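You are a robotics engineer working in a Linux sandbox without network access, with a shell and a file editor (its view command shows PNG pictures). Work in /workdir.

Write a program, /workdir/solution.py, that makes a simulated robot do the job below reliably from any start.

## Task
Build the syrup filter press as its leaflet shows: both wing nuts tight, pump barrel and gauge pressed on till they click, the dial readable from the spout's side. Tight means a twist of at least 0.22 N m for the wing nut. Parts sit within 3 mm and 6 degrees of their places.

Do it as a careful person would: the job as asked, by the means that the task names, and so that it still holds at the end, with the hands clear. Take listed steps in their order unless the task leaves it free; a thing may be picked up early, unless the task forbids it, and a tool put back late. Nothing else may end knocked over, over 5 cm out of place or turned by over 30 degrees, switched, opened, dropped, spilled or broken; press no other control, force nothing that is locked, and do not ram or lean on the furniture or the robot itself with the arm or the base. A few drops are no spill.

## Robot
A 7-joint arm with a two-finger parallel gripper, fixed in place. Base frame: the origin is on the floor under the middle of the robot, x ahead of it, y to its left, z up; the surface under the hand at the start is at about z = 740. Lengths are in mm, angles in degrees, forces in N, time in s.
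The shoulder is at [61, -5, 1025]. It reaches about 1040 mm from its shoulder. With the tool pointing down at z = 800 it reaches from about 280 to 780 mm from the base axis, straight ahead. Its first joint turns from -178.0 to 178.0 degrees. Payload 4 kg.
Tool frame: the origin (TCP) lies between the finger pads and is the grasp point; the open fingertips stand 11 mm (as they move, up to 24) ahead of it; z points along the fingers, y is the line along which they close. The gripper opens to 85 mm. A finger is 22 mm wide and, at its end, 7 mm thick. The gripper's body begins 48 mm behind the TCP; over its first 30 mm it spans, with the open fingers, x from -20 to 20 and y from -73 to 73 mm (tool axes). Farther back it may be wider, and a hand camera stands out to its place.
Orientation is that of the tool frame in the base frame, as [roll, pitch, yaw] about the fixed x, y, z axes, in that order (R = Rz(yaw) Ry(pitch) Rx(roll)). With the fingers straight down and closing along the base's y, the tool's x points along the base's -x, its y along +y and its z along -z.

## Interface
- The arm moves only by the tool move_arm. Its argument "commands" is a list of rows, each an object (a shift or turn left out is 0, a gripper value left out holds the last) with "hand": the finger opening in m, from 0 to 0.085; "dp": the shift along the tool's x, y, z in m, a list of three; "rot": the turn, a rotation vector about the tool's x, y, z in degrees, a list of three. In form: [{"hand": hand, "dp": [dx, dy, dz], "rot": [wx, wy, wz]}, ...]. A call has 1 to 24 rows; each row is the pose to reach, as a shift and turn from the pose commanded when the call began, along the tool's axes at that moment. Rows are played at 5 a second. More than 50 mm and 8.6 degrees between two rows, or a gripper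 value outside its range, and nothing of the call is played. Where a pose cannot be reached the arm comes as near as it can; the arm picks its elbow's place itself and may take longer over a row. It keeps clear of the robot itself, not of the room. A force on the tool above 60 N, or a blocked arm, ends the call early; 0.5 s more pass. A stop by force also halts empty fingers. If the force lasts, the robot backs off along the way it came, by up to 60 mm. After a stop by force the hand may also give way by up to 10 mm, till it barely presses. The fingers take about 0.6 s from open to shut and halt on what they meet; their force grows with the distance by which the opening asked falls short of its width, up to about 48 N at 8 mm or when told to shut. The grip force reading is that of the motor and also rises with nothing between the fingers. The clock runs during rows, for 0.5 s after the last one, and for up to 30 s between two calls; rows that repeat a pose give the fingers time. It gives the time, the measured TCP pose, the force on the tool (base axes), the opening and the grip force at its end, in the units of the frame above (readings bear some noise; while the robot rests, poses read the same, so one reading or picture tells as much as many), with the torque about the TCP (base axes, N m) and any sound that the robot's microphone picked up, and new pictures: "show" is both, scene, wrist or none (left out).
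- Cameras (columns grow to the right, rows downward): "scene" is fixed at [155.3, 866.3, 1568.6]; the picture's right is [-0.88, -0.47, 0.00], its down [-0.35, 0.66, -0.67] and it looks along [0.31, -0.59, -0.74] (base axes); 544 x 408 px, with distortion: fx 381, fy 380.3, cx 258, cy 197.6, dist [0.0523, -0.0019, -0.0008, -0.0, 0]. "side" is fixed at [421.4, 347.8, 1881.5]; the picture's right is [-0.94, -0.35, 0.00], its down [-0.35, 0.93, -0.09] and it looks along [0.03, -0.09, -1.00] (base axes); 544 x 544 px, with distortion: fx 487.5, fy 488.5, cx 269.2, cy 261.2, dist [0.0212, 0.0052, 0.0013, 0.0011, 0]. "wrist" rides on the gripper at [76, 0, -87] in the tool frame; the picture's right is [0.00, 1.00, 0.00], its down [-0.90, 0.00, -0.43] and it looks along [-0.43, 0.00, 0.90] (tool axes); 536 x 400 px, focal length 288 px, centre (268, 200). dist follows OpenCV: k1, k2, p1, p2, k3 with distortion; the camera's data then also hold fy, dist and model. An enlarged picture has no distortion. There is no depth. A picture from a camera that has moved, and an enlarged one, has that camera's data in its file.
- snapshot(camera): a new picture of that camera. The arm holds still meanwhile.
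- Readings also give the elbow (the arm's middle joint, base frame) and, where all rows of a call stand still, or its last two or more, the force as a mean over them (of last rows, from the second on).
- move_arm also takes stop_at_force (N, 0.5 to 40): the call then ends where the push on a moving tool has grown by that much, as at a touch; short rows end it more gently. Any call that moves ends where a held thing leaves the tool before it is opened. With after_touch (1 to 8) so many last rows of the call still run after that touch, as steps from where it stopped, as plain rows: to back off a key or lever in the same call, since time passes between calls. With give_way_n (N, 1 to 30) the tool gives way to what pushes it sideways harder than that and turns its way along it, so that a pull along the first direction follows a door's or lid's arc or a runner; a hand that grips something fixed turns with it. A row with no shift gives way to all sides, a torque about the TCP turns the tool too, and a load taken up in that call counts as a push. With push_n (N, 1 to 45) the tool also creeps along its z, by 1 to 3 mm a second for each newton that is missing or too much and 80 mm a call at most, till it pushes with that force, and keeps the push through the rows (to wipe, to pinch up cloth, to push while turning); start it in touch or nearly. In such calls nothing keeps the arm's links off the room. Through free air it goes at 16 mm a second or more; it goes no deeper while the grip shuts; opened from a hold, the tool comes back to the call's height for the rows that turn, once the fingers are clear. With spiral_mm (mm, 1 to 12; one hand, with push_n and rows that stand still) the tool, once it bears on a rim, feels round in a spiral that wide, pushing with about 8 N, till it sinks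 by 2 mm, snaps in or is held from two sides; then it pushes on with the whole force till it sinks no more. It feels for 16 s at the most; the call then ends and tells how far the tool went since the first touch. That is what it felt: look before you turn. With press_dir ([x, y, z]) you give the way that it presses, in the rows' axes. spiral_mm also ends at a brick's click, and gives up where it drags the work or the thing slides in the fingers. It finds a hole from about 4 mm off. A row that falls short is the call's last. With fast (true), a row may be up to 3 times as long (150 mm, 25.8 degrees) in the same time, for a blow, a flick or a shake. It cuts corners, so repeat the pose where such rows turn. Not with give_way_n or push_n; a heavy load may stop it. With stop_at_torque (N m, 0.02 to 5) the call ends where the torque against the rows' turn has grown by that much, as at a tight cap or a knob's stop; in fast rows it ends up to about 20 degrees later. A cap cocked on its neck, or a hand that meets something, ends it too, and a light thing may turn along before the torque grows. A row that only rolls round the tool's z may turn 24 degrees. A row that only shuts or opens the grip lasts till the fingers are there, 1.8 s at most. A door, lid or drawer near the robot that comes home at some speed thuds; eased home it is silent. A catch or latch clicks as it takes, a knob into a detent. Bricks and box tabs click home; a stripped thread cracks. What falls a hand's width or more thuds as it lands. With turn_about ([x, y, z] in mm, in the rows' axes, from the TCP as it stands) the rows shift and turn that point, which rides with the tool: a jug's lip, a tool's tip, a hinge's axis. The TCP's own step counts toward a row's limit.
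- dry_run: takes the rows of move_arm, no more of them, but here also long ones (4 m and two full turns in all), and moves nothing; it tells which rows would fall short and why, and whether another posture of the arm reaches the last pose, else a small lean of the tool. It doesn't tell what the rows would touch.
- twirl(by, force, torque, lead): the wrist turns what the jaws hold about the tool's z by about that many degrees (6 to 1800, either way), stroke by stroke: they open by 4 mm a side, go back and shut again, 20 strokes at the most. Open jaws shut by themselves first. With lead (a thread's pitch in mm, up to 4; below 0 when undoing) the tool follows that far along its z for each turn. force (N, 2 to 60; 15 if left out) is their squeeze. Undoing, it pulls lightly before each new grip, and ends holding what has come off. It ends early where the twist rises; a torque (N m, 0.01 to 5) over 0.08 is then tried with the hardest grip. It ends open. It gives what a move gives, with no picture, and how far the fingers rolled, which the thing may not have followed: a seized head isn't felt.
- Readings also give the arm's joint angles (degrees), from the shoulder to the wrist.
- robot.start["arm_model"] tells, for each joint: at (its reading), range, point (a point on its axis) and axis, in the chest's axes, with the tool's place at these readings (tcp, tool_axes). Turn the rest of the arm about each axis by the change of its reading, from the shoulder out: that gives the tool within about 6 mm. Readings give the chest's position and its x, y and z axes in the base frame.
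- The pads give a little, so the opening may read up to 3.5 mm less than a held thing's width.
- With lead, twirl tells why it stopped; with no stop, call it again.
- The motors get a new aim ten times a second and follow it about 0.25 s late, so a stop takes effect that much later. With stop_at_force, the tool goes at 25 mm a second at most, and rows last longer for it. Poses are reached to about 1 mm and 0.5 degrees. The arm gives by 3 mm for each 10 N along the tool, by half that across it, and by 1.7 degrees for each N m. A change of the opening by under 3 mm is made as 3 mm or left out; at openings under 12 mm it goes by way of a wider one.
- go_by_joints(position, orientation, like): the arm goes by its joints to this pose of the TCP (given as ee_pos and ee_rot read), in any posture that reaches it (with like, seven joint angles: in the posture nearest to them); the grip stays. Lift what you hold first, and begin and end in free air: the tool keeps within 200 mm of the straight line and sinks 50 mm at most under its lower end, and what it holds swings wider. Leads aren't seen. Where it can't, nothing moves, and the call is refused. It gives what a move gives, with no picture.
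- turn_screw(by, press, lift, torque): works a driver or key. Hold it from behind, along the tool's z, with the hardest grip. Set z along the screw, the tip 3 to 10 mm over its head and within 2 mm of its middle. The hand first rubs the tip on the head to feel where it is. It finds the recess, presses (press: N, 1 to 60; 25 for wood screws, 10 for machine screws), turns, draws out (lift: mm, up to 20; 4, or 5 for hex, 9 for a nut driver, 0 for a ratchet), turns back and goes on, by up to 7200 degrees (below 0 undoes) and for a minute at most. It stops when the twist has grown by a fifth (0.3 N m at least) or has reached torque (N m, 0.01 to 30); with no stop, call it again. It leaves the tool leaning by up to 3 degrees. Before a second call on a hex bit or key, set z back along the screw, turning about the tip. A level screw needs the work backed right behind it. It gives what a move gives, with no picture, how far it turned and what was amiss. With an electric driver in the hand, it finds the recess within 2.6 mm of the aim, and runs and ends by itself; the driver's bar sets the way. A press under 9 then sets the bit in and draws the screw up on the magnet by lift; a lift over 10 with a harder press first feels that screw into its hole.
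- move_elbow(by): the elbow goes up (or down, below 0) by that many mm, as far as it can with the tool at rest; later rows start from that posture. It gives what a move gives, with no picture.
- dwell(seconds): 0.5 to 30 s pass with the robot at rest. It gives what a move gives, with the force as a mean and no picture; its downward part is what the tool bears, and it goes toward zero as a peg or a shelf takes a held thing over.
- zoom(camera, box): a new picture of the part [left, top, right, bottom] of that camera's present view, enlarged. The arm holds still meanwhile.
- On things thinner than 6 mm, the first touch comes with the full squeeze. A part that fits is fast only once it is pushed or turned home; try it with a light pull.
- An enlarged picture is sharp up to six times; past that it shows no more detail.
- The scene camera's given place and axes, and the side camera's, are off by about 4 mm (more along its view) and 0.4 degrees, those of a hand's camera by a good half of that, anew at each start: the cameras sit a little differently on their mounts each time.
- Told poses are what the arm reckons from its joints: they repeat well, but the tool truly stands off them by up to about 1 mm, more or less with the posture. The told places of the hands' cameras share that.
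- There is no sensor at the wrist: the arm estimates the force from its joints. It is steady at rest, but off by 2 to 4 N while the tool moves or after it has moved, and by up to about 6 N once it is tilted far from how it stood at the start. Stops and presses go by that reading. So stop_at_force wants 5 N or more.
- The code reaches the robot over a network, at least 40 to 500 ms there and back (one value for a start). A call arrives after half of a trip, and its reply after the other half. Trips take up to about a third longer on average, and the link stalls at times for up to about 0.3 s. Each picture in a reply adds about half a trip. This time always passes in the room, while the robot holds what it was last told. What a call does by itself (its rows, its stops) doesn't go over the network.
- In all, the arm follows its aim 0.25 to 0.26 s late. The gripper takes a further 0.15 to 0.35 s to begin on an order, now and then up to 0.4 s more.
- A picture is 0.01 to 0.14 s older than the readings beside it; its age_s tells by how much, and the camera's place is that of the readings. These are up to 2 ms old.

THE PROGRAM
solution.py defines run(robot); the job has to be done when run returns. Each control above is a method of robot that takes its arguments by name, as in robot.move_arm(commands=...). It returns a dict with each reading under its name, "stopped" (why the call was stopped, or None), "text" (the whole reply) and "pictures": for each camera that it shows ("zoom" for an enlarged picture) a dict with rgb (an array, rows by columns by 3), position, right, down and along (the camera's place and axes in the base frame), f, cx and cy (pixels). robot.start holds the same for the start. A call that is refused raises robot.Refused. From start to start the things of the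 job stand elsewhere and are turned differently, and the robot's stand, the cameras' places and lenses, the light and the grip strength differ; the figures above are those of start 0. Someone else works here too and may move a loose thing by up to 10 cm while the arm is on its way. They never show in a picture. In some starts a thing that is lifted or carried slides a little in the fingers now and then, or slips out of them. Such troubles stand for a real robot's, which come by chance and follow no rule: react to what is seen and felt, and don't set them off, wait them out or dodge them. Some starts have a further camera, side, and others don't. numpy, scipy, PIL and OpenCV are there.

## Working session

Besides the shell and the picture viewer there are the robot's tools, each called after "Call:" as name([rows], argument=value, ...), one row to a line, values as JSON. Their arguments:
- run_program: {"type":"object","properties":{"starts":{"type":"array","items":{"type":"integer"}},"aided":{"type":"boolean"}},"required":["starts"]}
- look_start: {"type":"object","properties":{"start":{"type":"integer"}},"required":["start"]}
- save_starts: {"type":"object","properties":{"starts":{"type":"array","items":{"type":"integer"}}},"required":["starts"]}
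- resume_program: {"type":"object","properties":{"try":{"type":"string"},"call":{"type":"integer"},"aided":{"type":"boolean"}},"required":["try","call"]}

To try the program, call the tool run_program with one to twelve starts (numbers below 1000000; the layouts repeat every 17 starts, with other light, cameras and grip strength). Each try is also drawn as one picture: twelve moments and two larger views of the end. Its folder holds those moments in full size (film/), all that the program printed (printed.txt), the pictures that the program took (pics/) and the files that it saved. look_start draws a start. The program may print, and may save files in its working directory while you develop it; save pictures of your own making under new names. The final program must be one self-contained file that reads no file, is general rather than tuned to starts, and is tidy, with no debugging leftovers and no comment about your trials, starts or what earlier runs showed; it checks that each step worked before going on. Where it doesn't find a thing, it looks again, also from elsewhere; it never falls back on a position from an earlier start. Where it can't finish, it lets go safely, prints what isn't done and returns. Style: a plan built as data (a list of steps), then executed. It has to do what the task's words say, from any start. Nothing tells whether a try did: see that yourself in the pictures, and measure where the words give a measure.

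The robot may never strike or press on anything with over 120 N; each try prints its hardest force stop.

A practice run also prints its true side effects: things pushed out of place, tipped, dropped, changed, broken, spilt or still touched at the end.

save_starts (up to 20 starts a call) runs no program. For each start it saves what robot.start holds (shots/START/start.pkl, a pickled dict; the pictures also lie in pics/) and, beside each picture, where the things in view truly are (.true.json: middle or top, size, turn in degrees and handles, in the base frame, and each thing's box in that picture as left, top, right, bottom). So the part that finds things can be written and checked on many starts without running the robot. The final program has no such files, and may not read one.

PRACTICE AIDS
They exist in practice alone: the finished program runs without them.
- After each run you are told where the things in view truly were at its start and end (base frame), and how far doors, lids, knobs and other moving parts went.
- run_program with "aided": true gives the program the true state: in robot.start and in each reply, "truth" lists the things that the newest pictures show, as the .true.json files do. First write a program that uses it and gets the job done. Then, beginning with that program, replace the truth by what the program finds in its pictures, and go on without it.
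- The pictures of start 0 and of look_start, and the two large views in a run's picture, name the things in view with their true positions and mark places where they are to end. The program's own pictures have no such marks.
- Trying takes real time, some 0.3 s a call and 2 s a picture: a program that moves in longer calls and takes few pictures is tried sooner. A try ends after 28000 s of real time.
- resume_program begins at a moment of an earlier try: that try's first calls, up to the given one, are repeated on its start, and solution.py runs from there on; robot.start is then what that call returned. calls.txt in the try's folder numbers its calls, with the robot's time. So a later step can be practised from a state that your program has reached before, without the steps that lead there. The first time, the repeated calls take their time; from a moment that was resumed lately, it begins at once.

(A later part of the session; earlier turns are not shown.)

```bash
cd /workdir && ls && wc -l src/*.py && cat build.sh && cat src/a_base.py
```

```text
blob.py
blob_.py
build.sh
cal.pkl
dev.py
dg.sh
e1.py
e2.py
e3.py
e4.py
e5.py
e6.py
fits.pkl
kin0.py
kv.py
lg.sh
lib0.py
mont.py
pics
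prof.py
runs
shots
solution.py
src
src_old1
src_old2
src_old3
start0
sub.py
t1.py
t_b.py
t_c.py
t_cal.py
t_close.py
t_col.py
t_col2.py
t_cp.py
t_d.py
t_dbg.py
t_dbg2.py
t_dbg3.py
t_drop.py
t_find.py
t_fit.py
t_g.py
t_k.py
t_m.py
t_near.py
t_plan.py
t_shape.py
t_sum.py
t_top.py
t_view.py
tab.py
v
x_dev.py
x_drop.py
x_exp.py
   96 src/a_base.py
  241 src/b_shapes.py
   58 src/c_kin.py
  178 src/d_pic.py
  203 src/e_find.py
  115 src/f_arm.py
  414 src/g_plan.py
  300 src/h_hand.py
  292 src/i_build.py
 1897 total
#!/bin/bash
# usage: build.sh [extra files]
cd /workdir; cat src/*.py "$@" > solution.py; python3 -c "import ast;ast.parse(open('solution.py').read())"
"""Builds the syrup filter press: finds the parts with the hand camera, then works through PLAN."""
from dataclasses import dataclass, field
from functools import cache

import cv2
import numpy as np
from scipy.spatial import ConvexHull, KDTree
from scipy.spatial.transform import Rotation

# Lengths are in mm and angles in degrees. A pose is a 4 x 4 matrix in the base frame.

UP = np.array([0.0, 0.0, 1.0])
TABLE = 740.0


class Trouble(Exception):
    """A step did not work out; it may be tried again."""


# ---------------------------------------------------------------- poses

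def pose(place=(0, 0, 0), turn=None):
    result = np.eye(4)
    result[:3, 3] = place
    if turn is not None:
        result[:3, :3] = turn
    return result


def shift(x=0.0, y=0.0, z=0.0):
    return pose((x, y, z))


def spin(x=0.0, y=0.0, z=0.0):
    """A turn by a rotation vector."""
    return pose(turn=Rotation.from_rotvec([x, y, z], degrees=True).as_matrix())


def inverse(frame):
    return pose(-frame[:3, :3].T @ frame[:3, 3], frame[:3, :3].T)


def carry(frame, points):
    return np.asarray(points, float) @ frame[:3, :3].T + frame[:3, 3]


def turn_of(frame):
    return Rotation.from_matrix(frame[:3, :3]).as_rotvec(degrees=True)


def heading(vector):
    return np.degrees(np.arctan2(vector[1], vector[0]))


def angle(a, b):
    return np.degrees(np.arccos(np.clip(unit(a) @ unit(b), -1, 1)))


def wrap(degrees):
    return (degrees + 180) % 360 - 180


def length(vector):
    return np.sqrt(np.einsum("...i,...i", vector, vector))


def unit(vector):
    return np.asarray(vector, float) / np.maximum(length(vector), 1e-9)[..., None]


def between(a, b, share):
    """The pose at that share of the way from a to b."""
    turn = spin(*share * turn_of(inverse(a) @ b))
    return pose(a[:3, 3] + share * (b[:3, 3] - a[:3, 3]), (a @ turn)[:3, :3])


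def apart(a, b):
    """The distance and the angle between two poses."""
    return length((a - b)[:3, 3]), length(turn_of(inverse(a) @ b))


def levelled(frame):
    return pose(frame[:3, 3]) @ spin(z=heading(frame[:3, 0]))


def downward(place, yaw, lean=0.0):
    """A tool pose with the camera's side toward yaw; a lean above 0 raises that side."""
    return pose(place) @ spin(z=yaw) @ spin(y=-lean) @ spin(x=180)


MAP_CORNER, MAP_SIZE = np.array([-300, -800]), (1400, 1900)


def cells(points):
    """Where points lie in a map of the table with one cell for each square millimetre."""
    return np.clip(np.rint(points[..., :2]).astype(np.int32) - MAP_CORNER, 0, np.array(MAP_SIZE) - 1)
```

```bash
cd /workdir && cat src/b_shapes.py src/c_kin.py
```

```text
# ---------------------------------------------------------------- shapes

def ring(radius, z, at=(0, 0), count=None):
    turns = np.linspace(0, 2 * np.pi, count or int(np.clip(4 * radius, 20, 56)), endpoint=False)
    return np.c_[at[0] + radius * np.cos(turns), at[1] + radius * np.sin(turns), np.full(len(turns), z)]


def block(xs, ys, zs):
    return np.array([(x, y, z) for x in xs for y in ys for z in zs], float)


def turned(profile, at=(0, 0)):
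    """Corners of a round body from its (radius, z) profile."""
    count = len(ring(max(radius for radius, _ in profile), 0))
    return np.vstack([ring(radius, z, at, count) for radius, z in profile])


def spread_along(a, b, spacing):
    count = max(1, round(length(b - a) / spacing))
    return a + (np.arange(count)[:, None] + 0.5) / count * (b - a)


class Solid:
    """A convex body of one colour."""

    def __init__(self, colour, corners):
        self.colour, self.corners = colour, np.asarray(corners, float)
        self.hull = ConvexHull(self.corners)
        self.planes = np.unique(self.hull.equations.round(4), axis=0)
        self.hull_points = np.vstack([self.corners, self.scatter(int(self.hull.area / 1000) + 1)[0]])

    def edges(self, spacing):
        """Rows of: a point on an edge, the edge's direction, and the normals of its two faces."""
        normals = self.hull.equations[:, :3]
        for face, (corners, neighbours) in enumerate(zip(self.hull.simplices, self.hull.neighbors)):
            for opposite, other in enumerate(neighbours):
                if other > face and normals[face] @ normals[other] < 0.99999:
                    a, b = self.corners[np.delete(corners, opposite)]
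                    for point in spread_along(a, b, spacing):
                        yield np.r_[point, unit(b - a), normals[face], normals[other]]

    def skin(self, spacing):
        """Points all over the surface."""
        found = []
        for a, b, c in self.corners[self.hull.simplices]:
            count = int(max(length(b - a), length(c - a), length(c - b)) / spacing) + 1
            u, v = np.mgrid[:count + 1, :count + 1].reshape(2, -1, 1) / count
            found.append((a + u * (b - a) + v * (c - a))[(u + v)[:, 0] < 1.001])
        found = np.vstack(found)
        return found[np.unique(np.round(found / spacing * 1.5), axis=0, return_index=True)[1]]

    def scatter(self, count):
        """Evenly scattered points on the surface, and their normals."""
        a, b, c = self.corners[self.hull.simplices.T]
        areas = np.cumsum(length(np.cross(b - a, c - a)))
        faces = np.searchsorted(areas, (np.arange(count) + 0.5) / count * areas[-1])
        u, v = (np.arange(count) * np.array([[0.7549], [0.5698]]) % 1)[..., None]
        points = a[faces] + np.sqrt(u) * ((1 - v) * (b - a)[faces] + v * (c - a)[faces])
        return points, self.hull.equations[faces, :3]

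    def hides(self, eye, points, slack):
        """Which of the points lie behind this body (grown by slack) as seen from the eye."""
        start = self.planes[:, :3] @ eye + self.planes[:, 3] - slack
        rate = (points - eye) @ self.planes[:, :3].T + 1e-9
        crossing = -start / rate
        enter = np.where(rate < 0, crossing, 0).max(1)
        return enter < np.where(rate > 0, crossing, 1).min(1).clip(max=1)

    def tops(self, frame, places):
        """The height of this body's top over each place, or 0 beside it."""
        planes = self.planes @ inverse(frame)
        rise = planes[:, 2] + 1e-7
        levels = -(places @ planes[:, :2].T + planes[:, 3]) / rise
        top = levels[..., rise > 0].min(-1)
        return np.where(top >= levels[..., rise < 0].max(-1), top, 0)


class Shape:
    """Convex bodies, with marks on their level faces: (colour, closed outline, +1 on top or -1 below)."""

    def __init__(self, solids, marks=(), spacing=1.5):
        self.solids, self.marks = [Solid(*solid) for solid in solids], marks
        rows = [row for solid in self.solids for row in solid.edges(spacing)]
        for _, outline, side in marks:
            for a, b in zip(outline, np.roll(outline, 1, 0)):
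                rows += [np.r_[point, unit(b - a), side * UP, side * UP] for point in spread_along(a, b, spacing)]
        self.edges = np.array(rows).reshape(-1, 4, 3)
        facing = (self.edges[:, 2] * self.edges[:, 3]).sum(1)
        self.sharp = (facing < 0.85) | (facing > 0.999999)
        self.corners = np.vstack([solid.corners for solid in self.solids])
        self.unlike_wood = any(solid.colour not in (None, "wood", "brass", "steel") for solid in self.solids)
        self.middle = (self.corners.min(0) + self.corners.max(0)) / 2
        self.radius = length(self.corners - self.middle).max()

    @cache
    def skin(self, spacing):
        return np.vstack([solid.skin(spacing) for solid in self.solids])

    @cache
    def patches(self):
        """For each colour: points on the faces of that colour, and their normals scaled by the area around them."""
        found, total = {}, sum(solid.hull.area for solid in self.solids)
        for solid in self.solids:
            count = int(60 + (400 + self.radius ** 2 / 25) * solid.hull.area / total)
            points, normals = solid.scatter(count)
            colours = np.full(count, solid.colour)
            for colour, outline, side in self.marks:
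                rim = ConvexHull(outline[:, :2]).equations
                inside = (points[:, :2] @ rim[:, :2].T + rim[:, 2]).max(1) < 0
                colours = np.where(inside & (np.abs(points[:, 2] - outline[0, 2]) < 0.01), colour, colours)
            for point, normal, colour in zip(points, normals, colours):
                if colour and not self.hides(point + 0.6 * normal, point[None] + 0.5 * normal, 0)[0]:
                    found.setdefault(str(colour), []).append([point, normal * solid.hull.area / count])
        return {colour: np.float32(rows).transpose(1, 0, 2) for colour, rows in found.items()}

    def hides(self, eye, points, slack):
        return np.any([solid.hides(eye, points, slack) for solid in self.solids], axis=0)

    def outline(self, eye):
        """Points and directions of the edges that show from the eye, and how plainly: creases less than outlines."""
        points, directions = self.edges[:, 0], self.edges[:, 1]
        faces = np.einsum("nij,nj->ni", self.edges[:, 2:], unit(eye - points))
        shown = (faces.max(1) > 0) & (self.sharp | (faces.min(1) <= 0))
        shown[shown] = ~self.hides(eye, points[shown], -0.15)
        crease = (faces.min(1) > 0) & (np.abs(faces[:, 0] - faces[:, 1]) > 1e-6)
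        return points[shown], directions[shown], np.where(crease, 0.4, 1.0)[shown]


def joined(members):
    """One shape from several, each given with its frame."""
    return Shape([(solid.colour, carry(frame, solid.corners)) for shape, frame in members for solid in shape.solids],
                 [(colour, carry(frame, outline), side) for shape, frame in members for colour, outline, side in shape.marks],
                 spacing=2.5)


# Each part's frame has its origin under its middle and z up, as it sits in the finished press.
# The stand's x points to the spout's end, and the spout is on its -y side.
ROD_X, ROD_TOP, BLOCK_TOP = 66.0, 138.0, 50.0
GAUGE_X, PUMP_X = 23.0, -21.0
PLATE_WIDTH = 58.0
NEEDLE = 225.0  # where the gauge's needle points when the dial reads from -y
THICKNESS = {"pad": 5.0, "frame": 12.0, "waffle": 12.0, "head": 15.0}


def plate(kind, colour, solids=(), window=None):
    top = THICKNESS[kind]
    marks = []
    for z, side in ((top, 1), (0, -1)):
        marks += [(None, ring(5, z, (x, 0)), side) for x in (-ROD_X, ROD_X)]
        if window:
            marks.append((None, block(*window, [z])[[0, 1, 3, 2]], side))
    return Shape([(colour, block((-77.5, 77.5), (-29, 29), (0, top))), *solids], marks, 2.5)


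def wing(side):
    profile = [(7, 1), (11.5, 2), (19, 12.1), (19, 23), (11.2, 23), (6.5, 11)]
    return [(side * x, y, z) for x, z in profile for y in (-2.25, 2.25)]


def tent_half(foot):
    """One half of the leaflet, which stands like a tent."""
    return [(x, y + layer, z) for x in (-210, 210) for y, z in ((foot, 0), (56, 265)) for layer in (-0.5, 0.5)]


def tray(depth, posts):
    """A tray with two rails across it, and posts given as (radius, top, x)."""
    walls = [block((-170, 170), (side * 124, side * 130), (0, depth)) for side in (-1, 1)]
    walls += [block((side * 164, side * 170), (-130, 130), (0, depth)) for side in (-1, 1)]
    rails = [block((-163, 163), (y - 4, y + 4), (6, 18)) for y in (-97, 13)]
    posts = [turned([(radius, 6), (radius, top)], (x, 88)) for radius, top, x in posts]
    return Shape([("wood", corners) for corners in [block((-169, 169), (-129, 129), (0, 6)), *walls, *rails, *posts]],
                 spacing=5.0)


SHAPES = {
    "pad tray": tray(18, [(3.5, 18, 19), (3.5, 18, 109)]),
    "plate tray": tray(20, [(3.5, 18, -114), (18, 31, 75)]),
    "leaflet": Shape([("paper", tent_half(-96)), (None, tent_half(96))], spacing=5.0),
    "stand": Shape([("green", block((-89.7, 89.7), (-54.8, 54.8), (0, 10))),
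                    ("green", block((-77.5, 77.5), (-28.5, 28.5), (10, BLOCK_TOP))),
                    *[(None, turned([(4, BLOCK_TOP), (4, ROD_TOP - 1.5), (3, ROD_TOP)], (x, 0))) for x in (-ROD_X, ROD_X)],
                    ("brass", carry(shift(45, 0, 35) @ spin(x=90), turned([(4, 29), (4, 53)])))], spacing=2.5),
    "pad": plate("pad", "white"),
    "frame": plate("frame", "grey", window=((-49, 49), (-20, 20))),
    "waffle": plate("waffle", "black"),
    "head": plate("head", "green", [("brass", turned([(3.85, 15), (3.85, 25.5), (2.8, 27.3)], (GAUGE_X, 0))),
                                    ("brass", turned([(6.85, 15), (6.85, 24.6), (5.55, 26.4)], (PUMP_X, 0)))]),
    "nut": Shape([("brass", turned([(9, 0), (9, 11)])), ("brass", wing(1)), ("brass", wing(-1))],
                 [(None, ring(4.4, 11), 1), (None, ring(4.4, 0), -1)], 1.0),
    "gauge": Shape([("brass", turned([(8, 0), (8, 15)])), (None, turned([(18, 15), (18, 27.5), (16, 29)]))],
                   [("dial", ring(15.9, 29), 1)]),
    "barrel": Shape([("brass", turned([(17, 0), (17, 13)])), ("steel", turned([(16.6, 13), (16.6, 78.6)]))],
                    [("grey", ring(16.6, 78.6), 1), (None, ring(14.2, 80), 1), ("black", ring(12.5, 78.6), 1),
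                     (None, ring(7, 0), -1)]),
    "plunger": Shape([("pale", turned([(12, 0), (12, 10)])), (None, turned([(4, 10), (4, 78)])),
                      ("pale", turned([(12, 51), (12, 61)])),
                      ("red", turned([(10, 77), (15, 83), (15, 98), (10, 104)]))]),
}


def fingertip(width):
    """How far the fingertips stand ahead of the TCP at this opening."""
    return np.sqrt(57 ** 2 - (width / 2 - 6) ** 2) - 32.7


def finger_pair(width, profile, layer):
    """Two mirrored bodies from an (x, z) profile at the fingertip, between two distances from the gripping face."""
    return [(None, [(end * x, side * (width / 2 + y), fingertip(width) + z)
                    for x, z in profile for end in (-1, 1) for y in layer]) for side in (-1, 1)]


def pad_profile(margin=0.0):
    turns = np.radians(np.linspace(0, 90, 7))
    return [(11 + margin, -37.5), *zip(6 + margin + 5 * np.cos(turns), 5 * np.sin(turns) - 5)]


def finger_pads(width):
    """The two finger pads, rubber and backing, in the tool frame."""
    return Shape(finger_pair(width, pad_profile(), (0, 1.5)) + finger_pair(width, pad_profile(), (1.5, 6.6)), spacing=1.0)


@cache
def fingers(width, stroke=0.0, margin=0.0):
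    """The room that the fingers need to close to this width from stroke further out, with a margin sideways."""
    return Shape(finger_pair(width, pad_profile(margin), (0, stroke / 2 + 7 + margin))
                 + finger_pair(width, [(8 + margin, -38), (8 + margin, -7)], (0, stroke / 2 + 14 + margin)), spacing=50)


@cache
def hand(width, near=False):
    """Behind the fingers: their links and the gripper's body, and unless near is set, the camera and the wrist."""
    half, tip = width / 2, fingertip(width)
    links = [(half, tip - 38), (half + 15, tip - 33), (half + 32, tip - 45), (64 + width / 8.5, tip - 82),
             (64 + width / 8.5, -100), (10, -100), (10, -70)]
    bodies = [[(x, side * y, z) for x in (-19.5, 19.5) for y, z in links] for side in (-1, 1)]
    bodies += [block((-20, 20), (-45, 45), (-100, -48)), turned([(38, -135), (38, -97)]),
               block((-57, -20), (-20, 20), (-114, -77)), block((63, 101), (-15, 15), (-135, -75)),
               block((0, 80), (-47, 47), (-162, -133)), turned([(46, -360), (46, -135)])]
    return Shape([(None, corners) for corners in (bodies[:3] if near else bodies)], spacing=50)


# ---------------------------------------------------------------- the arm's joints

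class Chain:
    """Forward and inverse kinematics from the robot's arm model, for many poses at once."""

    def __init__(self, start):
        model = start["arm_model"]
        chest = pose(start["chest position"], np.transpose(start["chest axes"]))
        self.at = np.array(model["at"])
        self.low, self.high = np.transpose(model["range"])
        self.low[5] = 0.0  # the wrist always bends the same way
        self.points = carry(chest, model["point"])
        self.axes = unit(np.array(model["axis"]) @ chest[:3, :3].T)
        self.tool = chest @ pose(model["tcp"], Rotation.from_matrix(np.transpose(model["tool_axes"])).as_matrix())
        self.foot = self.points[0] * [1, 1, 0]

    def forward(self, joints):
        """Tool poses, and a point and the direction of each joint's axis."""
        joints = np.atleast_2d(joints)
        frames = np.tile(np.eye(4), (len(joints), 1, 1))
        step = frames.copy()
        points, axes = [], []
        for point, axis, turn in zip(self.points, self.axes, np.radians(joints - self.at).T):
            points.append(frames[:, :3, :3] @ point + frames[:, :3, 3])
            axes.append(frames[:, :3, :3] @ axis)
            step[:, :3, :3] = Rotation.from_rotvec(turn[:, None] * axis).as_matrix()
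            step[:, :3, 3] = point - step[:, :3, :3] @ point
            frames = frames @ step
        return frames @ self.tool, np.stack(points, 1), np.stack(axes, 1)

    def solve(self, tools, swivel=0.0):
        """Joint angles with the third joint at swivel, and how far each set is from its limits."""
        tools = np.reshape(tools, (-1, 4, 4))
        wrists = tools[:, :3, 3] - 310 * tools[:, :3, 2] - self.foot
        bearing = np.degrees(np.arctan2(wrists[:, 1], wrists[:, 0]))
        joints = np.tile([0.0, 35, swivel, 85, 0, 60, 0], (len(tools), 1))
        joints[:, 0] = bearing + 0.7 * swivel
        joints[:, 6] = np.degrees(np.arctan2(tools[:, 1, 1], tools[:, 0, 1])) + 90 - bearing
        free = [0, 1, 3, 4, 5, 6]
        for _ in range(40):
            reached, points, axes = self.forward(joints)
            turn = Rotation.from_matrix(tools[:, :3, :3] @ reached[:, :3, :3].transpose(0, 2, 1)).as_rotvec()
            miss = np.hstack([(tools - reached)[:, :3, 3] / 300, turn])
            if np.abs(miss).max() < 2e-4:
                break
            levers = np.cross(axes, reached[:, None, :3, 3] - points) / 300
            slopes = np.concatenate([levers, axes], 2)[:, free]
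            normal = slopes @ slopes.transpose(0, 2, 1) + 1e-3 * np.eye(6)
            step = np.degrees(np.linalg.solve(normal, slopes @ miss[..., None])[..., 0])
            joints[:, free] += step / np.maximum(1, np.abs(step).max(1, keepdims=True) / 25)
            joints[:, 3] = np.maximum(joints[:, 3], 3)
            flipped = joints[:, 5] < 0
            joints[flipped, 4:] = joints[flipped, 4:] * [1, -1, 1] + [180, 0, 180]
        joints = wrap(joints)
        margin = np.minimum(joints - self.low, self.high - joints).min(1)
        return joints, np.where(length(miss) < 0.005, margin, -99.0)
```

```bash
cd /workdir && cat src/d_pic.py src/e_find.py
```

```text
# ---------------------------------------------------------------- pictures

# Each colour's range of: brightness, red against green, and blue against green; as logarithms, beside the table's.
COLOURS = {"white": ((0.12, -0.38, 0.32), (2.0, -0.12, 0.68)), "paper": ((-3.0, -0.8, 0.24), (2.0, -0.13, 0.75)),
           "pale": ((-0.3, -0.38, 0.25), (2.0, -0.1, 0.68)), "grey": ((-0.8, -0.38, 0.28), (0.85, -0.1, 0.68)),
           "dial": ((-0.8, -0.38, 0.32), (2.0, -0.12, 0.68)), "steel": ((-1.0, -0.38, 0.26), (2.0, -0.08, 0.68)),
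           "black": ((-3.0, -0.42, 0.3), (0.0, -0.1, 0.75)), "green": ((-2.0, -0.78, 0.15), (0.8, -0.42, 0.5)),
           "red": ((-3.0, 0.4, -0.1), (0.5, 3.0, 0.8)), "brass": ((-2.0, -0.6, -3.0), (1.0, 0.3, -0.12)),
           "wood": ((-1.0, -0.18, 0.08), (0.8, 0.04, 0.3)), "bare": ((-1.5, -0.2, -0.17), (1.2, 0.14, 0.32))}
LIGHT = {"white", "pale", "grey", "dial"}
NEUTRAL = LIGHT | {"steel", "black"}
USUAL_BRIGHTNESS = 4.9
EMPTY, HIDDEN, PLAIN = 100, 101, 102


class Picture:
    """A picture of the hand camera. Its screens, as (shape, frame, slack), are the hand and other things in the way."""

    def __init__(self, data, camera, hand=()):
        self.rgb, self.f = data["rgb"], data["f"]
        self.centre, self.size = np.array([data["cx"], data["cy"]]) - 0.5, np.array(self.rgb.shape[1::-1])
        self.camera, self.hand, self.screens = camera, list(hand), list(hand)
        red, green, blue = cv2.split(cv2.GaussianBlur(self.rgb.astype(np.float32), (0, 0), 0.8))
        total = red + green + blue + 60
        self.tones = cv2.merge([np.log(total), 4 * (red - green) / total, 2 * (red + green - 2 * blue) / total])
        self.hues = np.log(cv2.merge([green + 6, (red + 6) / (green + 6), (blue + 6) / (green + 6)]))
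        self.foreign = np.ones_like(red)  # 1 at or next to anything that is not wood
        self.glare = np.zeros(red.shape, bool)

    def balance(self, table):
        """Refers the hues to the table's colour, and to the brightness that wood has in this picture."""
        self.hues[..., 1:] -= table
        wood = np.abs(self.hues[..., 1]) + np.abs(self.hues[..., 2] - 0.05) < 0.2
        self.hues[..., 0] -= np.percentile(self.hues[wood, 0], 60) if wood.mean() > 0.03 else USUAL_BRIGHTNESS
        self.foreign = cv2.dilate(np.float32(~self.coloured("bare")), np.ones((7, 7)))
        self.glare = self.glare_on_brass()

    def glare_on_brass(self):
        """The overexposed patches that have brass around them."""
        count, patches = cv2.connectedComponents(np.uint8(self.rgb[..., :2].min(2) > 232))
        inner, outer = (cv2.dilate(np.float32(patches), np.ones((size, size))).astype(int) for size in (3, 7))
        around = outer * (inner == 0)
        brass = np.bincount(around.ravel(), self.coloured("brass").ravel(), count)
        return (brass > 0.3 * np.bincount(around.ravel(), minlength=count))[inner] & (inner > 0)

    def project(self, points):
        local = carry(inverse(self.camera), points)
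        return self.centre + self.f * local[..., :2] / np.maximum(local[..., 2:], 1), local[..., 2]

    def ground(self, pixels, level):
        """Where the lines of sight through the pixels meet this level."""
        rays = np.c_[(pixels - self.centre) / self.f, np.ones(len(pixels))] @ self.camera[:3, :3].T
        return self.camera[:3, 3] + rays * (level - self.camera[2, 3]) / np.minimum(rays[:, 2:], -0.05)

    def coloured(self, colour):
        found = cv2.inRange(self.hues, *COLOURS[colour]) > 0
        return found | self.glare if colour == "brass" else found

    def paint(self, canvas, points, value):
        """Fills the convex outline of the points."""
        pixels, depth = self.project(points)
        if (depth > 10).any():
            cv2.fillConvexPoly(canvas, cv2.convexHull(np.rint(pixels[depth > 10]).astype(np.int32)), value)

    def drawing(self, shape, frame):
        """Per pixel: the number in COLOURS of the shape's colour there, or one of EMPTY, HIDDEN and PLAIN."""
        canvas, numbers = np.full(self.rgb.shape[:2], EMPTY, np.uint8), {name: n for n, name in enumerate(COLOURS)}
        bodies = [(carry(frame, solid.hull_points), numbers.get(solid.colour, PLAIN)) for solid in shape.solids]
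        bodies += [(carry(place, solid.hull_points), HIDDEN) for other, place, _ in self.screens for solid in other.solids]
        for points, value in sorted(bodies, key=lambda body: body[0][:, 2].mean()):
            self.paint(canvas, points, value)
        marked, eye = canvas.copy(), carry(inverse(frame), self.camera[:3, 3])
        for colour, outline, side in shape.marks:
            if side * (eye[2] - outline[0, 2]) > 0:
                self.paint(marked, carry(frame, outline), numbers.get(colour, PLAIN))
        return np.where(canvas == HIDDEN, canvas, marked)

    def evidence(self, colour):
        """1 where the picture has the colour, -1 where it has not, and 0 where a known thing may account for it."""
        mimics = {None, "paper", colour} | (NEUTRAL if colour in NEUTRAL else set())
        known = np.zeros(self.rgb.shape[:2], np.uint8)
        for shape, frame, _ in self.screens:
            for solid in shape.solids:
                if solid.colour in mimics:
                    self.paint(known, carry(frame, solid.hull_points), 1)
        result = (2 * self.coloured(colour) - 1).astype(np.float32) * (1 - cv2.dilate(known, np.ones((7, 7))))
        result[[0, -1]] = result[:, [0, -1]] = 0
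        return result

    def shows(self, points):
        """Which points are inside the picture and not behind a screen."""
        pixels, _ = self.project(points)
        shown = np.all((pixels > 3) & (pixels < self.size - 4), axis=1)
        for shape, frame, slack in self.screens:
            back = inverse(frame)
            shown[shown] = ~shape.hides(carry(back, self.camera[:3, 3]), carry(back, points[shown]), slack)
        return shown


def sample(image, pixels):
    pixels = pixels.astype(np.float32)
    return cv2.remap(image, pixels[..., 0], pixels[..., 1], cv2.INTER_LINEAR, borderMode=cv2.BORDER_REPLICATE)


# ---------------------------------------------------------------- fitting a shape to the edges in pictures

def nudge(step):
    return pose(step[:3]) @ spin(*step[3:])


def search_lines(shape, frame, picture, offsets):
    """Across each visible edge point: the point, the way across, the strength of the edges met, and the most to expect."""
    points, directions, plainness = shape.outline(carry(inverse(frame), picture.camera[:3, 3]))
    points, directions = carry(frame, points), directions @ frame[:3, :3].T
    sight = unit(points - picture.camera[:3, 3])
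    across = np.cross(sight, directions)
    usable = picture.shows(points) & (length(across) > 0.25)
    if not usable.any():
        return np.zeros((0, 3)), np.zeros((0, 3)), np.zeros((0, len(offsets))), np.zeros((0, 1))
    points, across, sight, plainness = points[usable], unit(across[usable]), sight[usable], plainness[usable, None]
    pixels, depth = picture.project(points[:, None] + offsets[:, None] * across[:, None])
    tangent = unit(picture.project(points + np.cross(across, sight))[0] - picture.project(points)[0])[:, None]
    normal = tangent[..., ::-1] * [1, -1]
    change = sum(sample(picture.tones, pixels + along * tangent + normal)
                 - sample(picture.tones, pixels + along * tangent - normal) for along in (-1.5, 0, 1.5)) / 3
    strength = length(change)
    peak = np.zeros(strength.shape, bool)
    peak[:, 1:-1] = (strength[:, 1:-1] >= strength[:, :-2]) & (strength[:, 1:-1] > strength[:, 2:])
    plausible = 0.25 + 0.75 * sample(picture.foreign, pixels) if shape.unlike_wood else 1
    return points, across, peak * plausible * plainness * strength ** 2 / (strength ** 2 + 0.08 ** 2), plainness


def nearest_peaks(strength, offsets, width):
    """For each place on each line: the edge that draws it most, and how strongly."""
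    order = np.argsort(-strength, axis=1)[:, :8]
    places, weights = offsets[order], np.take_along_axis(strength, order, 1)
    pull = weights[:, None] * np.exp(-0.5 * ((offsets[:, None] - places[:, None]) / width) ** 2)
    best = pull.argmax(2)
    return np.take_along_axis(places, best, 1), pull.max(2)


def fit(shape, guess, pictures, doubt, axes=np.eye(4), reach=6.0):
    """The pose near guess whose edges best meet those in the pictures, and the share of edges met.

    doubt is how far the guess may be off: three shifts and three turns in the given axes.
    """
    doubt = np.maximum(doubt, 1e-3)
    pivot = pose(carry(guess, shape.middle), axes[:3, :3])
    random = np.random.default_rng(0)
    moved, frame, quality = np.zeros(6), guess, 0.0
    fine = max(0.25, 0.7 * min(length(pivot[:3, 3] - picture.camera[:3, 3]) / picture.f for picture in pictures))
    for span, starts, scatter in ((reach, 60, 1.0), (reach / 2, 30, 0.4), (5 * fine, 1, 0), (4 * fine, 1, 0)):
        span = max(span, 4 * fine)
        offsets = np.linspace(-span, span, 81)
        found = [search_lines(shape, frame, picture, offsets) for picture in pictures]
        points, across, strength, expected = map(np.vstack, zip(*found))
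        if len(points) < 15:
            return frame, 0.0
        levers = points - pivot[:3, 3] - axes[:3, :3] @ moved[:3]
        slopes = np.hstack([across @ axes[:3, :3], np.radians(np.cross(levers, across) @ axes[:3, :3])])
        steps = random.normal(size=(starts, 6)) * doubt * scatter
        steps[0] = 0
        lines = np.arange(len(points))
        for width in np.geomspace(max(span / 5, fine), max(span / 20, fine), 3):
            places, pull = nearest_peaks(strength, offsets, width)
            stiffness = 8 * (width / doubt) ** 2
            for _ in range(5):
                spot = np.clip(np.rint((steps @ slopes.T + span) * 40 / span).astype(int), 0, 80)
                weights = pull[lines, spot]
                normal = (weights[:, None] * slopes.T) @ slopes + np.diag(stiffness)
                aim = (weights * places[lines, spot]) @ slopes - stiffness * moved
                steps = np.linalg.solve(normal, aim[..., None])[..., 0]
        best = np.argmax(weights.sum(1) - 4 * (((moved + steps) / doubt) ** 2).sum(1))
        moved, quality = moved + steps[best], weights[best].sum() / expected.sum()
        frame = pivot @ nudge(moved) @ inverse(pivot) @ guess
    return frame, quality


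# ---------------------------------------------------------------- finding a thing in pictures

UPRIGHT, LYING, ON_END, OVERTURNED, ABOUT = np.eye(4), spin(x=90), spin(y=90), spin(x=180), spin(z=180)
PLATE_ATTITUDES = [UPRIGHT, spin(y=25), spin(y=55), spin(x=35), spin(x=65), LYING]
ATTITUDES = {"pad": PLATE_ATTITUDES, "frame": PLATE_ATTITUDES, "waffle": PLATE_ATTITUDES,
             "head": [*PLATE_ATTITUDES, ON_END],
             "nut": [UPRIGHT, LYING, LYING @ spin(z=20), LYING @ spin(z=-20), spin(x=118), OVERTURNED, spin(y=53)],
             "gauge": [UPRIGHT, LYING, OVERTURNED, spin(x=56)], "barrel": [UPRIGHT, LYING, OVERTURNED],
             "plunger": [UPRIGHT, LYING]}
# The turns that leave a thing looking nearly the same.
TWINS = {"stand": [ABOUT], "head": [ABOUT, shift(z=15) @ OVERTURNED, shift(z=15) @ OVERTURNED @ ABOUT]}


def table_hue(pictures):
    """The colour of the table top, which is the yellowest large surface in view."""
    hues = np.vstack([picture.hues[::4, ::4, 1:].reshape(-1, 2) for picture in pictures])
    return np.median(hues[(hues[:, 1] < -0.38) & (hues[:, 0] < 0.35)], axis=0)


def level_axes(frame):
    """Axes with z up and x along the thing's own x, or across its axis if it lies on its side."""
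    x = frame[:3, 0] if abs(frame[2, 2]) > 0.85 else np.cross(frame[:3, 2], UP)
    return spin(z=heading(x))


def agreement(shape, frame, pictures):
    """Two shares: of the shape's pixels that have the right colour, and of bare wood around it."""
    right, drawn, bare, around = 30, 60, 1, 1
    for picture in pictures:
        drawing = picture.drawing(shape, frame)
        inner = cv2.erode(drawing, np.ones((3, 3))) == cv2.dilate(drawing, np.ones((3, 3)))
        for number, colour in enumerate(COLOURS):
            pixels = inner & (drawing == number)
            if pixels.any():
                credit = np.float32(picture.coloured(colour))
                if colour in LIGHT:  # it may lie in a shadow or catch the light
                    credit = np.maximum(credit, 0.65 * picture.coloured("steel"))
                elif colour == "steel":  # an upright side mirrors the table
                    credit = np.maximum(credit, 0.9 * abs(frame[2, 2]))
                right += cv2.dilate(credit, np.ones((3, 3)))[pixels].sum()
                drawn += pixels.sum()
        own = np.uint8((drawing != EMPTY) & (drawing != HIDDEN))
        band = (cv2.dilate(own, np.ones((21, 21))) > cv2.dilate(own, np.ones((7, 7)))) & (drawing == EMPTY)
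        bare, around = bare + picture.coloured("bare")[band].sum(), around + band.sum()
    return right / drawn, bare / around


def share_shown(shape, frame, pictures):
    """How much of the shape, its underside apart, shows in one picture or another."""
    points = carry(frame, shape.skin(20))
    points = points[points[:, 2] > points[:, 2].min() + 4]
    return np.mean(np.any([picture.shows(points) for picture in pictures], axis=0))


def likeness(shape, frame, pictures):
    colours, bare = agreement(shape, frame, pictures)
    shown = share_shown(shape, frame, pictures) / (0.8 if shape.radius < 150 else 0.4)
    return colours ** 3 * min(1, shown) ** 2 * min(1, 1.25 * bare)


def dial_up(frame, picture):
    """The gauge's pose turned about its axis as its red needle shows, if that does show."""
    turns = np.arange(0, 360, 1.0)
    spokes = np.array([ring(radius, 29.2, count=360) for radius in np.arange(5, 11.5, 0.5)])
    redness = sample(picture.hues, picture.project(carry(frame, spokes))[0])[..., 1]
    redness = np.median(redness - np.median(redness), axis=0)
    offsets = wrap(turns - turns[redness.argmax()])
    weights = np.maximum(0, redness - redness.max() / 3) * (np.abs(offsets) < 20)
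    if redness.max() > 0.12 and angle(frame[:3, 2], picture.camera[:3, 3] - frame[:3, 3]) < 65:
        return frame @ spin(z=turns[redness.argmax()] + np.average(offsets, weights=weights) - NEEDLE)
    return frame


def tray_guesses(plates):
    """The tray poses that put the most of these plates into its slots."""
    if not plates:
        return np.zeros((0, 4, 4))
    frames = np.array([pose([*plate.middle[:2], TABLE]) @ spin(z=heading(plate.frame[:3, 0]) + turn) @ shift(slot, 42)
                       for plate in plates for turn in (90, -90) for slot in (-132, -44, 44, 132)])
    corners = frames[:, :2] @ np.array([[170, 130, 0, 1], [-170, 130, 0, 1]]).T
    same = np.abs(corners[:, None] - corners).max((2, 3)) < 25
    distinct = ~np.tril(same, -1).any(1)
    return frames[distinct & (same.sum(1) >= same.sum(1).max() - 1)]


class Search:
    """Looks for one kind of thing: first by its colours, then by its edges."""

    def __init__(self, kind, shape, pictures, relief):
        self.kind, self.shape, self.pictures, self.relief = kind, shape, pictures, relief
        self.random, self.evidence = np.random.default_rng(0), {}
        for picture in pictures:
            maps = {colour: picture.evidence(colour) for colour in self.shape.patches()}
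            floor = np.minimum(0, np.max(list(maps.values()), axis=0))  # one of its colours may hide another
            for colour, (_, normals) in self.shape.patches().items():
                blur = 0.4 * np.sqrt(length(normals).mean()) / self.pixel_size(picture)
                evidence = np.maximum(maps[colour], floor)
                if colour == "steel":  # it may mirror any colour
                    evidence = np.maximum(evidence, -0.15)
                self.evidence[picture, colour] = cv2.GaussianBlur(evidence, (0, 0), blur)

    def pixel_size(self, picture):
        return (picture.camera[2, 3] - TABLE) / picture.f

    def near(self, place):
        """The pictures that may show a thing at this place."""
        return [picture for picture in self.pictures
                if np.all(np.abs(picture.project(place)[0] - picture.size / 2)
                          < picture.size / 2 + self.shape.radius / self.pixel_size(picture))]

    def blobs(self, allowed):
        """Patches of the thing's colours of about the right size, as (colour, picture, pixel, place)."""
        found = []
        for (picture, colour), evidence in self.evidence.items():
            _, _, stats, middles = cv2.connectedComponentsWithStats(np.uint8(evidence > 0.2))
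            normals = self.shape.patches()[colour][1]
            expected = np.array([length(normals).sum() / 4, 1 + normals[:, 2].clip(0).sum()])  # on average; from above
            sizes = stats[1:, [cv2.CC_STAT_AREA]] * self.pixel_size(picture) ** 2 / expected
            found += [(np.abs(np.log(size)).min(), colour, picture, pixel, place)
                      for size, pixel, place in zip(sizes, middles[1:], picture.ground(middles[1:], TABLE + 20))
                      if size[0] > 0.08 and size.min() < 6 and allowed(place)]
        kept = []
        for _, colour, *blob in sorted(found, key=lambda blob: blob[0]):
            others = [other[3] for other in kept if other[0] == colour]
            if len(others) < 12 and all(length(other - blob[2]) > 0.4 * self.shape.radius for other in others):
                kept.append((colour, *blob))
        return kept

    def explained(self, frames, pictures):
        """For each pose, the number of pixels in the right colour, less that in a wrong one."""
        total = np.zeros(len(frames))
        for picture in pictures:
            local = (inverse(picture.camera) @ frames).astype(np.float32)
            eyes = -np.einsum("nij,ni->nj", local[:, :3, :3], local[:, :3, 3])
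            column, row = picture.centre.tolist()
            for colour, (points, normals) in self.shape.patches().items():
                x, y, z = (local[:, :3, :3] @ points.T + local[:, :3, 3:]).transpose(1, 0, 2)
                scale = np.float32(picture.f) / np.maximum(z, 20)
                areas = np.maximum(0, eyes @ normals.T - (points * normals).sum(1)) * scale * scale * scale / picture.f
                values = cv2.remap(self.evidence[picture, colour], column + scale * x, row + scale * y, cv2.INTER_LINEAR)
                total += np.einsum("ij,ij->i", areas, values)
        return total

    def likeliest(self, frames, count):
        return list(frames[np.argsort(-self.explained(frames, self.pictures))[:count]]) if len(frames) else []

    def floors(self, picture, pixel):
        """The levels on which a thing at this pixel may lie: the table or a tray, and whatever else is behind it."""
        if self.kind not in ATTITUDES:
            return [TABLE]
        levels = TABLE + np.arange(124, 20, -4)
        behind = [level for level in levels if self.relief.height(picture.ground(pixel[None], level))[0] >= level]
        return [TABLE + 8, *behind[:1]]

    def rough(self, colour, picture, pixel, attitude, floor, pictures):
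        """The best pose in this attitude with that colour near the pixel, by colours alone, and what it explains."""
        shape, random = self.shape, self.random
        points, normals = shape.patches()[colour]
        centred = attitude @ pose(-np.average(points, 0, np.maximum(1e-6, normals @ attitude[2, :3])))
        height = floor - carry(centred, shape.corners)[:, 2].min()
        best = np.array([[*picture.ground(pixel[None], height)[0, :2], 0.0]])
        for count, stray, turn in ((300, 0.2, 360), (160, 0.2, 20), (120, 0.1, 10), (80, 0.05, 5), (60, 0.02, 2)):
            trials = best[random.integers(len(best), size=count)]
            trials = np.vstack([best, trials + random.normal(size=(count, 3)) * [*[stray * shape.radius] * 2, turn]])
            frames = np.tile(np.eye(4), (len(trials), 1, 1))
            frames[:, :3, :3] = Rotation.from_euler("z", trials[:, 2:], degrees=True).as_matrix()
            frames[:, :3, 3] = np.c_[trials[:, :2], np.full(len(trials), height)]
            areas = self.explained(frames @ centred, pictures)
            order = np.argsort(-areas)
            best = trials[order[:count // 20]]
        return frames[order[0]] @ centred, areas[order[0]]

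    def guesses(self, allowed):
        """Rough poses that the colours suggest, the most promising first."""
        found = []
        for colour, picture, pixel, place in self.blobs(allowed):
            pictures = self.near(place)
            tries = [self.rough(colour, picture, pixel, attitude, floor, pictures)
                     for floor in self.floors(picture, pixel) for attitude in ATTITUDES.get(self.kind, [UPRIGHT])]
            most = max(area for _, area in tries)
            found += [(likeness(self.shape, frame, pictures) * area / most, frame) for frame, area in tries
                      if area > 0.6 * most > 0 and allowed(carry(frame, self.shape.middle))]
        found.sort(key=lambda guess: -guess[0])
        return [frame for promise, frame in found[:8] if promise > 0.25 * found[0][0]]

    def sharpened(self, frame):
        """The pose fitted to the edges, after its merit."""
        shape, stray = self.shape, np.clip(self.shape.radius / 15, 2, 8)
        pictures, axes = self.near(carry(frame, shape.middle)), level_axes(frame)
        if not pictures:
            return 0.0, frame
        doubt = np.array([stray, stray, 6, 6, 6, 6] if self.kind in ATTITUDES else [stray, stray, 0.5, 0.1, 0.1, 3])
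        frame = fit(shape, frame, pictures, doubt, axes, reach=2.5 * stray)[0]
        frame = max((frame @ twin for twin in [UPRIGHT, *TWINS.get(self.kind, [])]),
                    key=lambda twin: agreement(shape, twin, pictures)[0])
        frame, edges = fit(shape, frame, pictures, doubt / 2, axes, reach=stray)
        return edges * likeness(shape, frame, pictures), frame

    def best(self, guesses):
        """The merit and the pose of the best of these guesses."""
        return max(map(self.sharpened, guesses), key=lambda result: result[0], default=(0.0, None))
```

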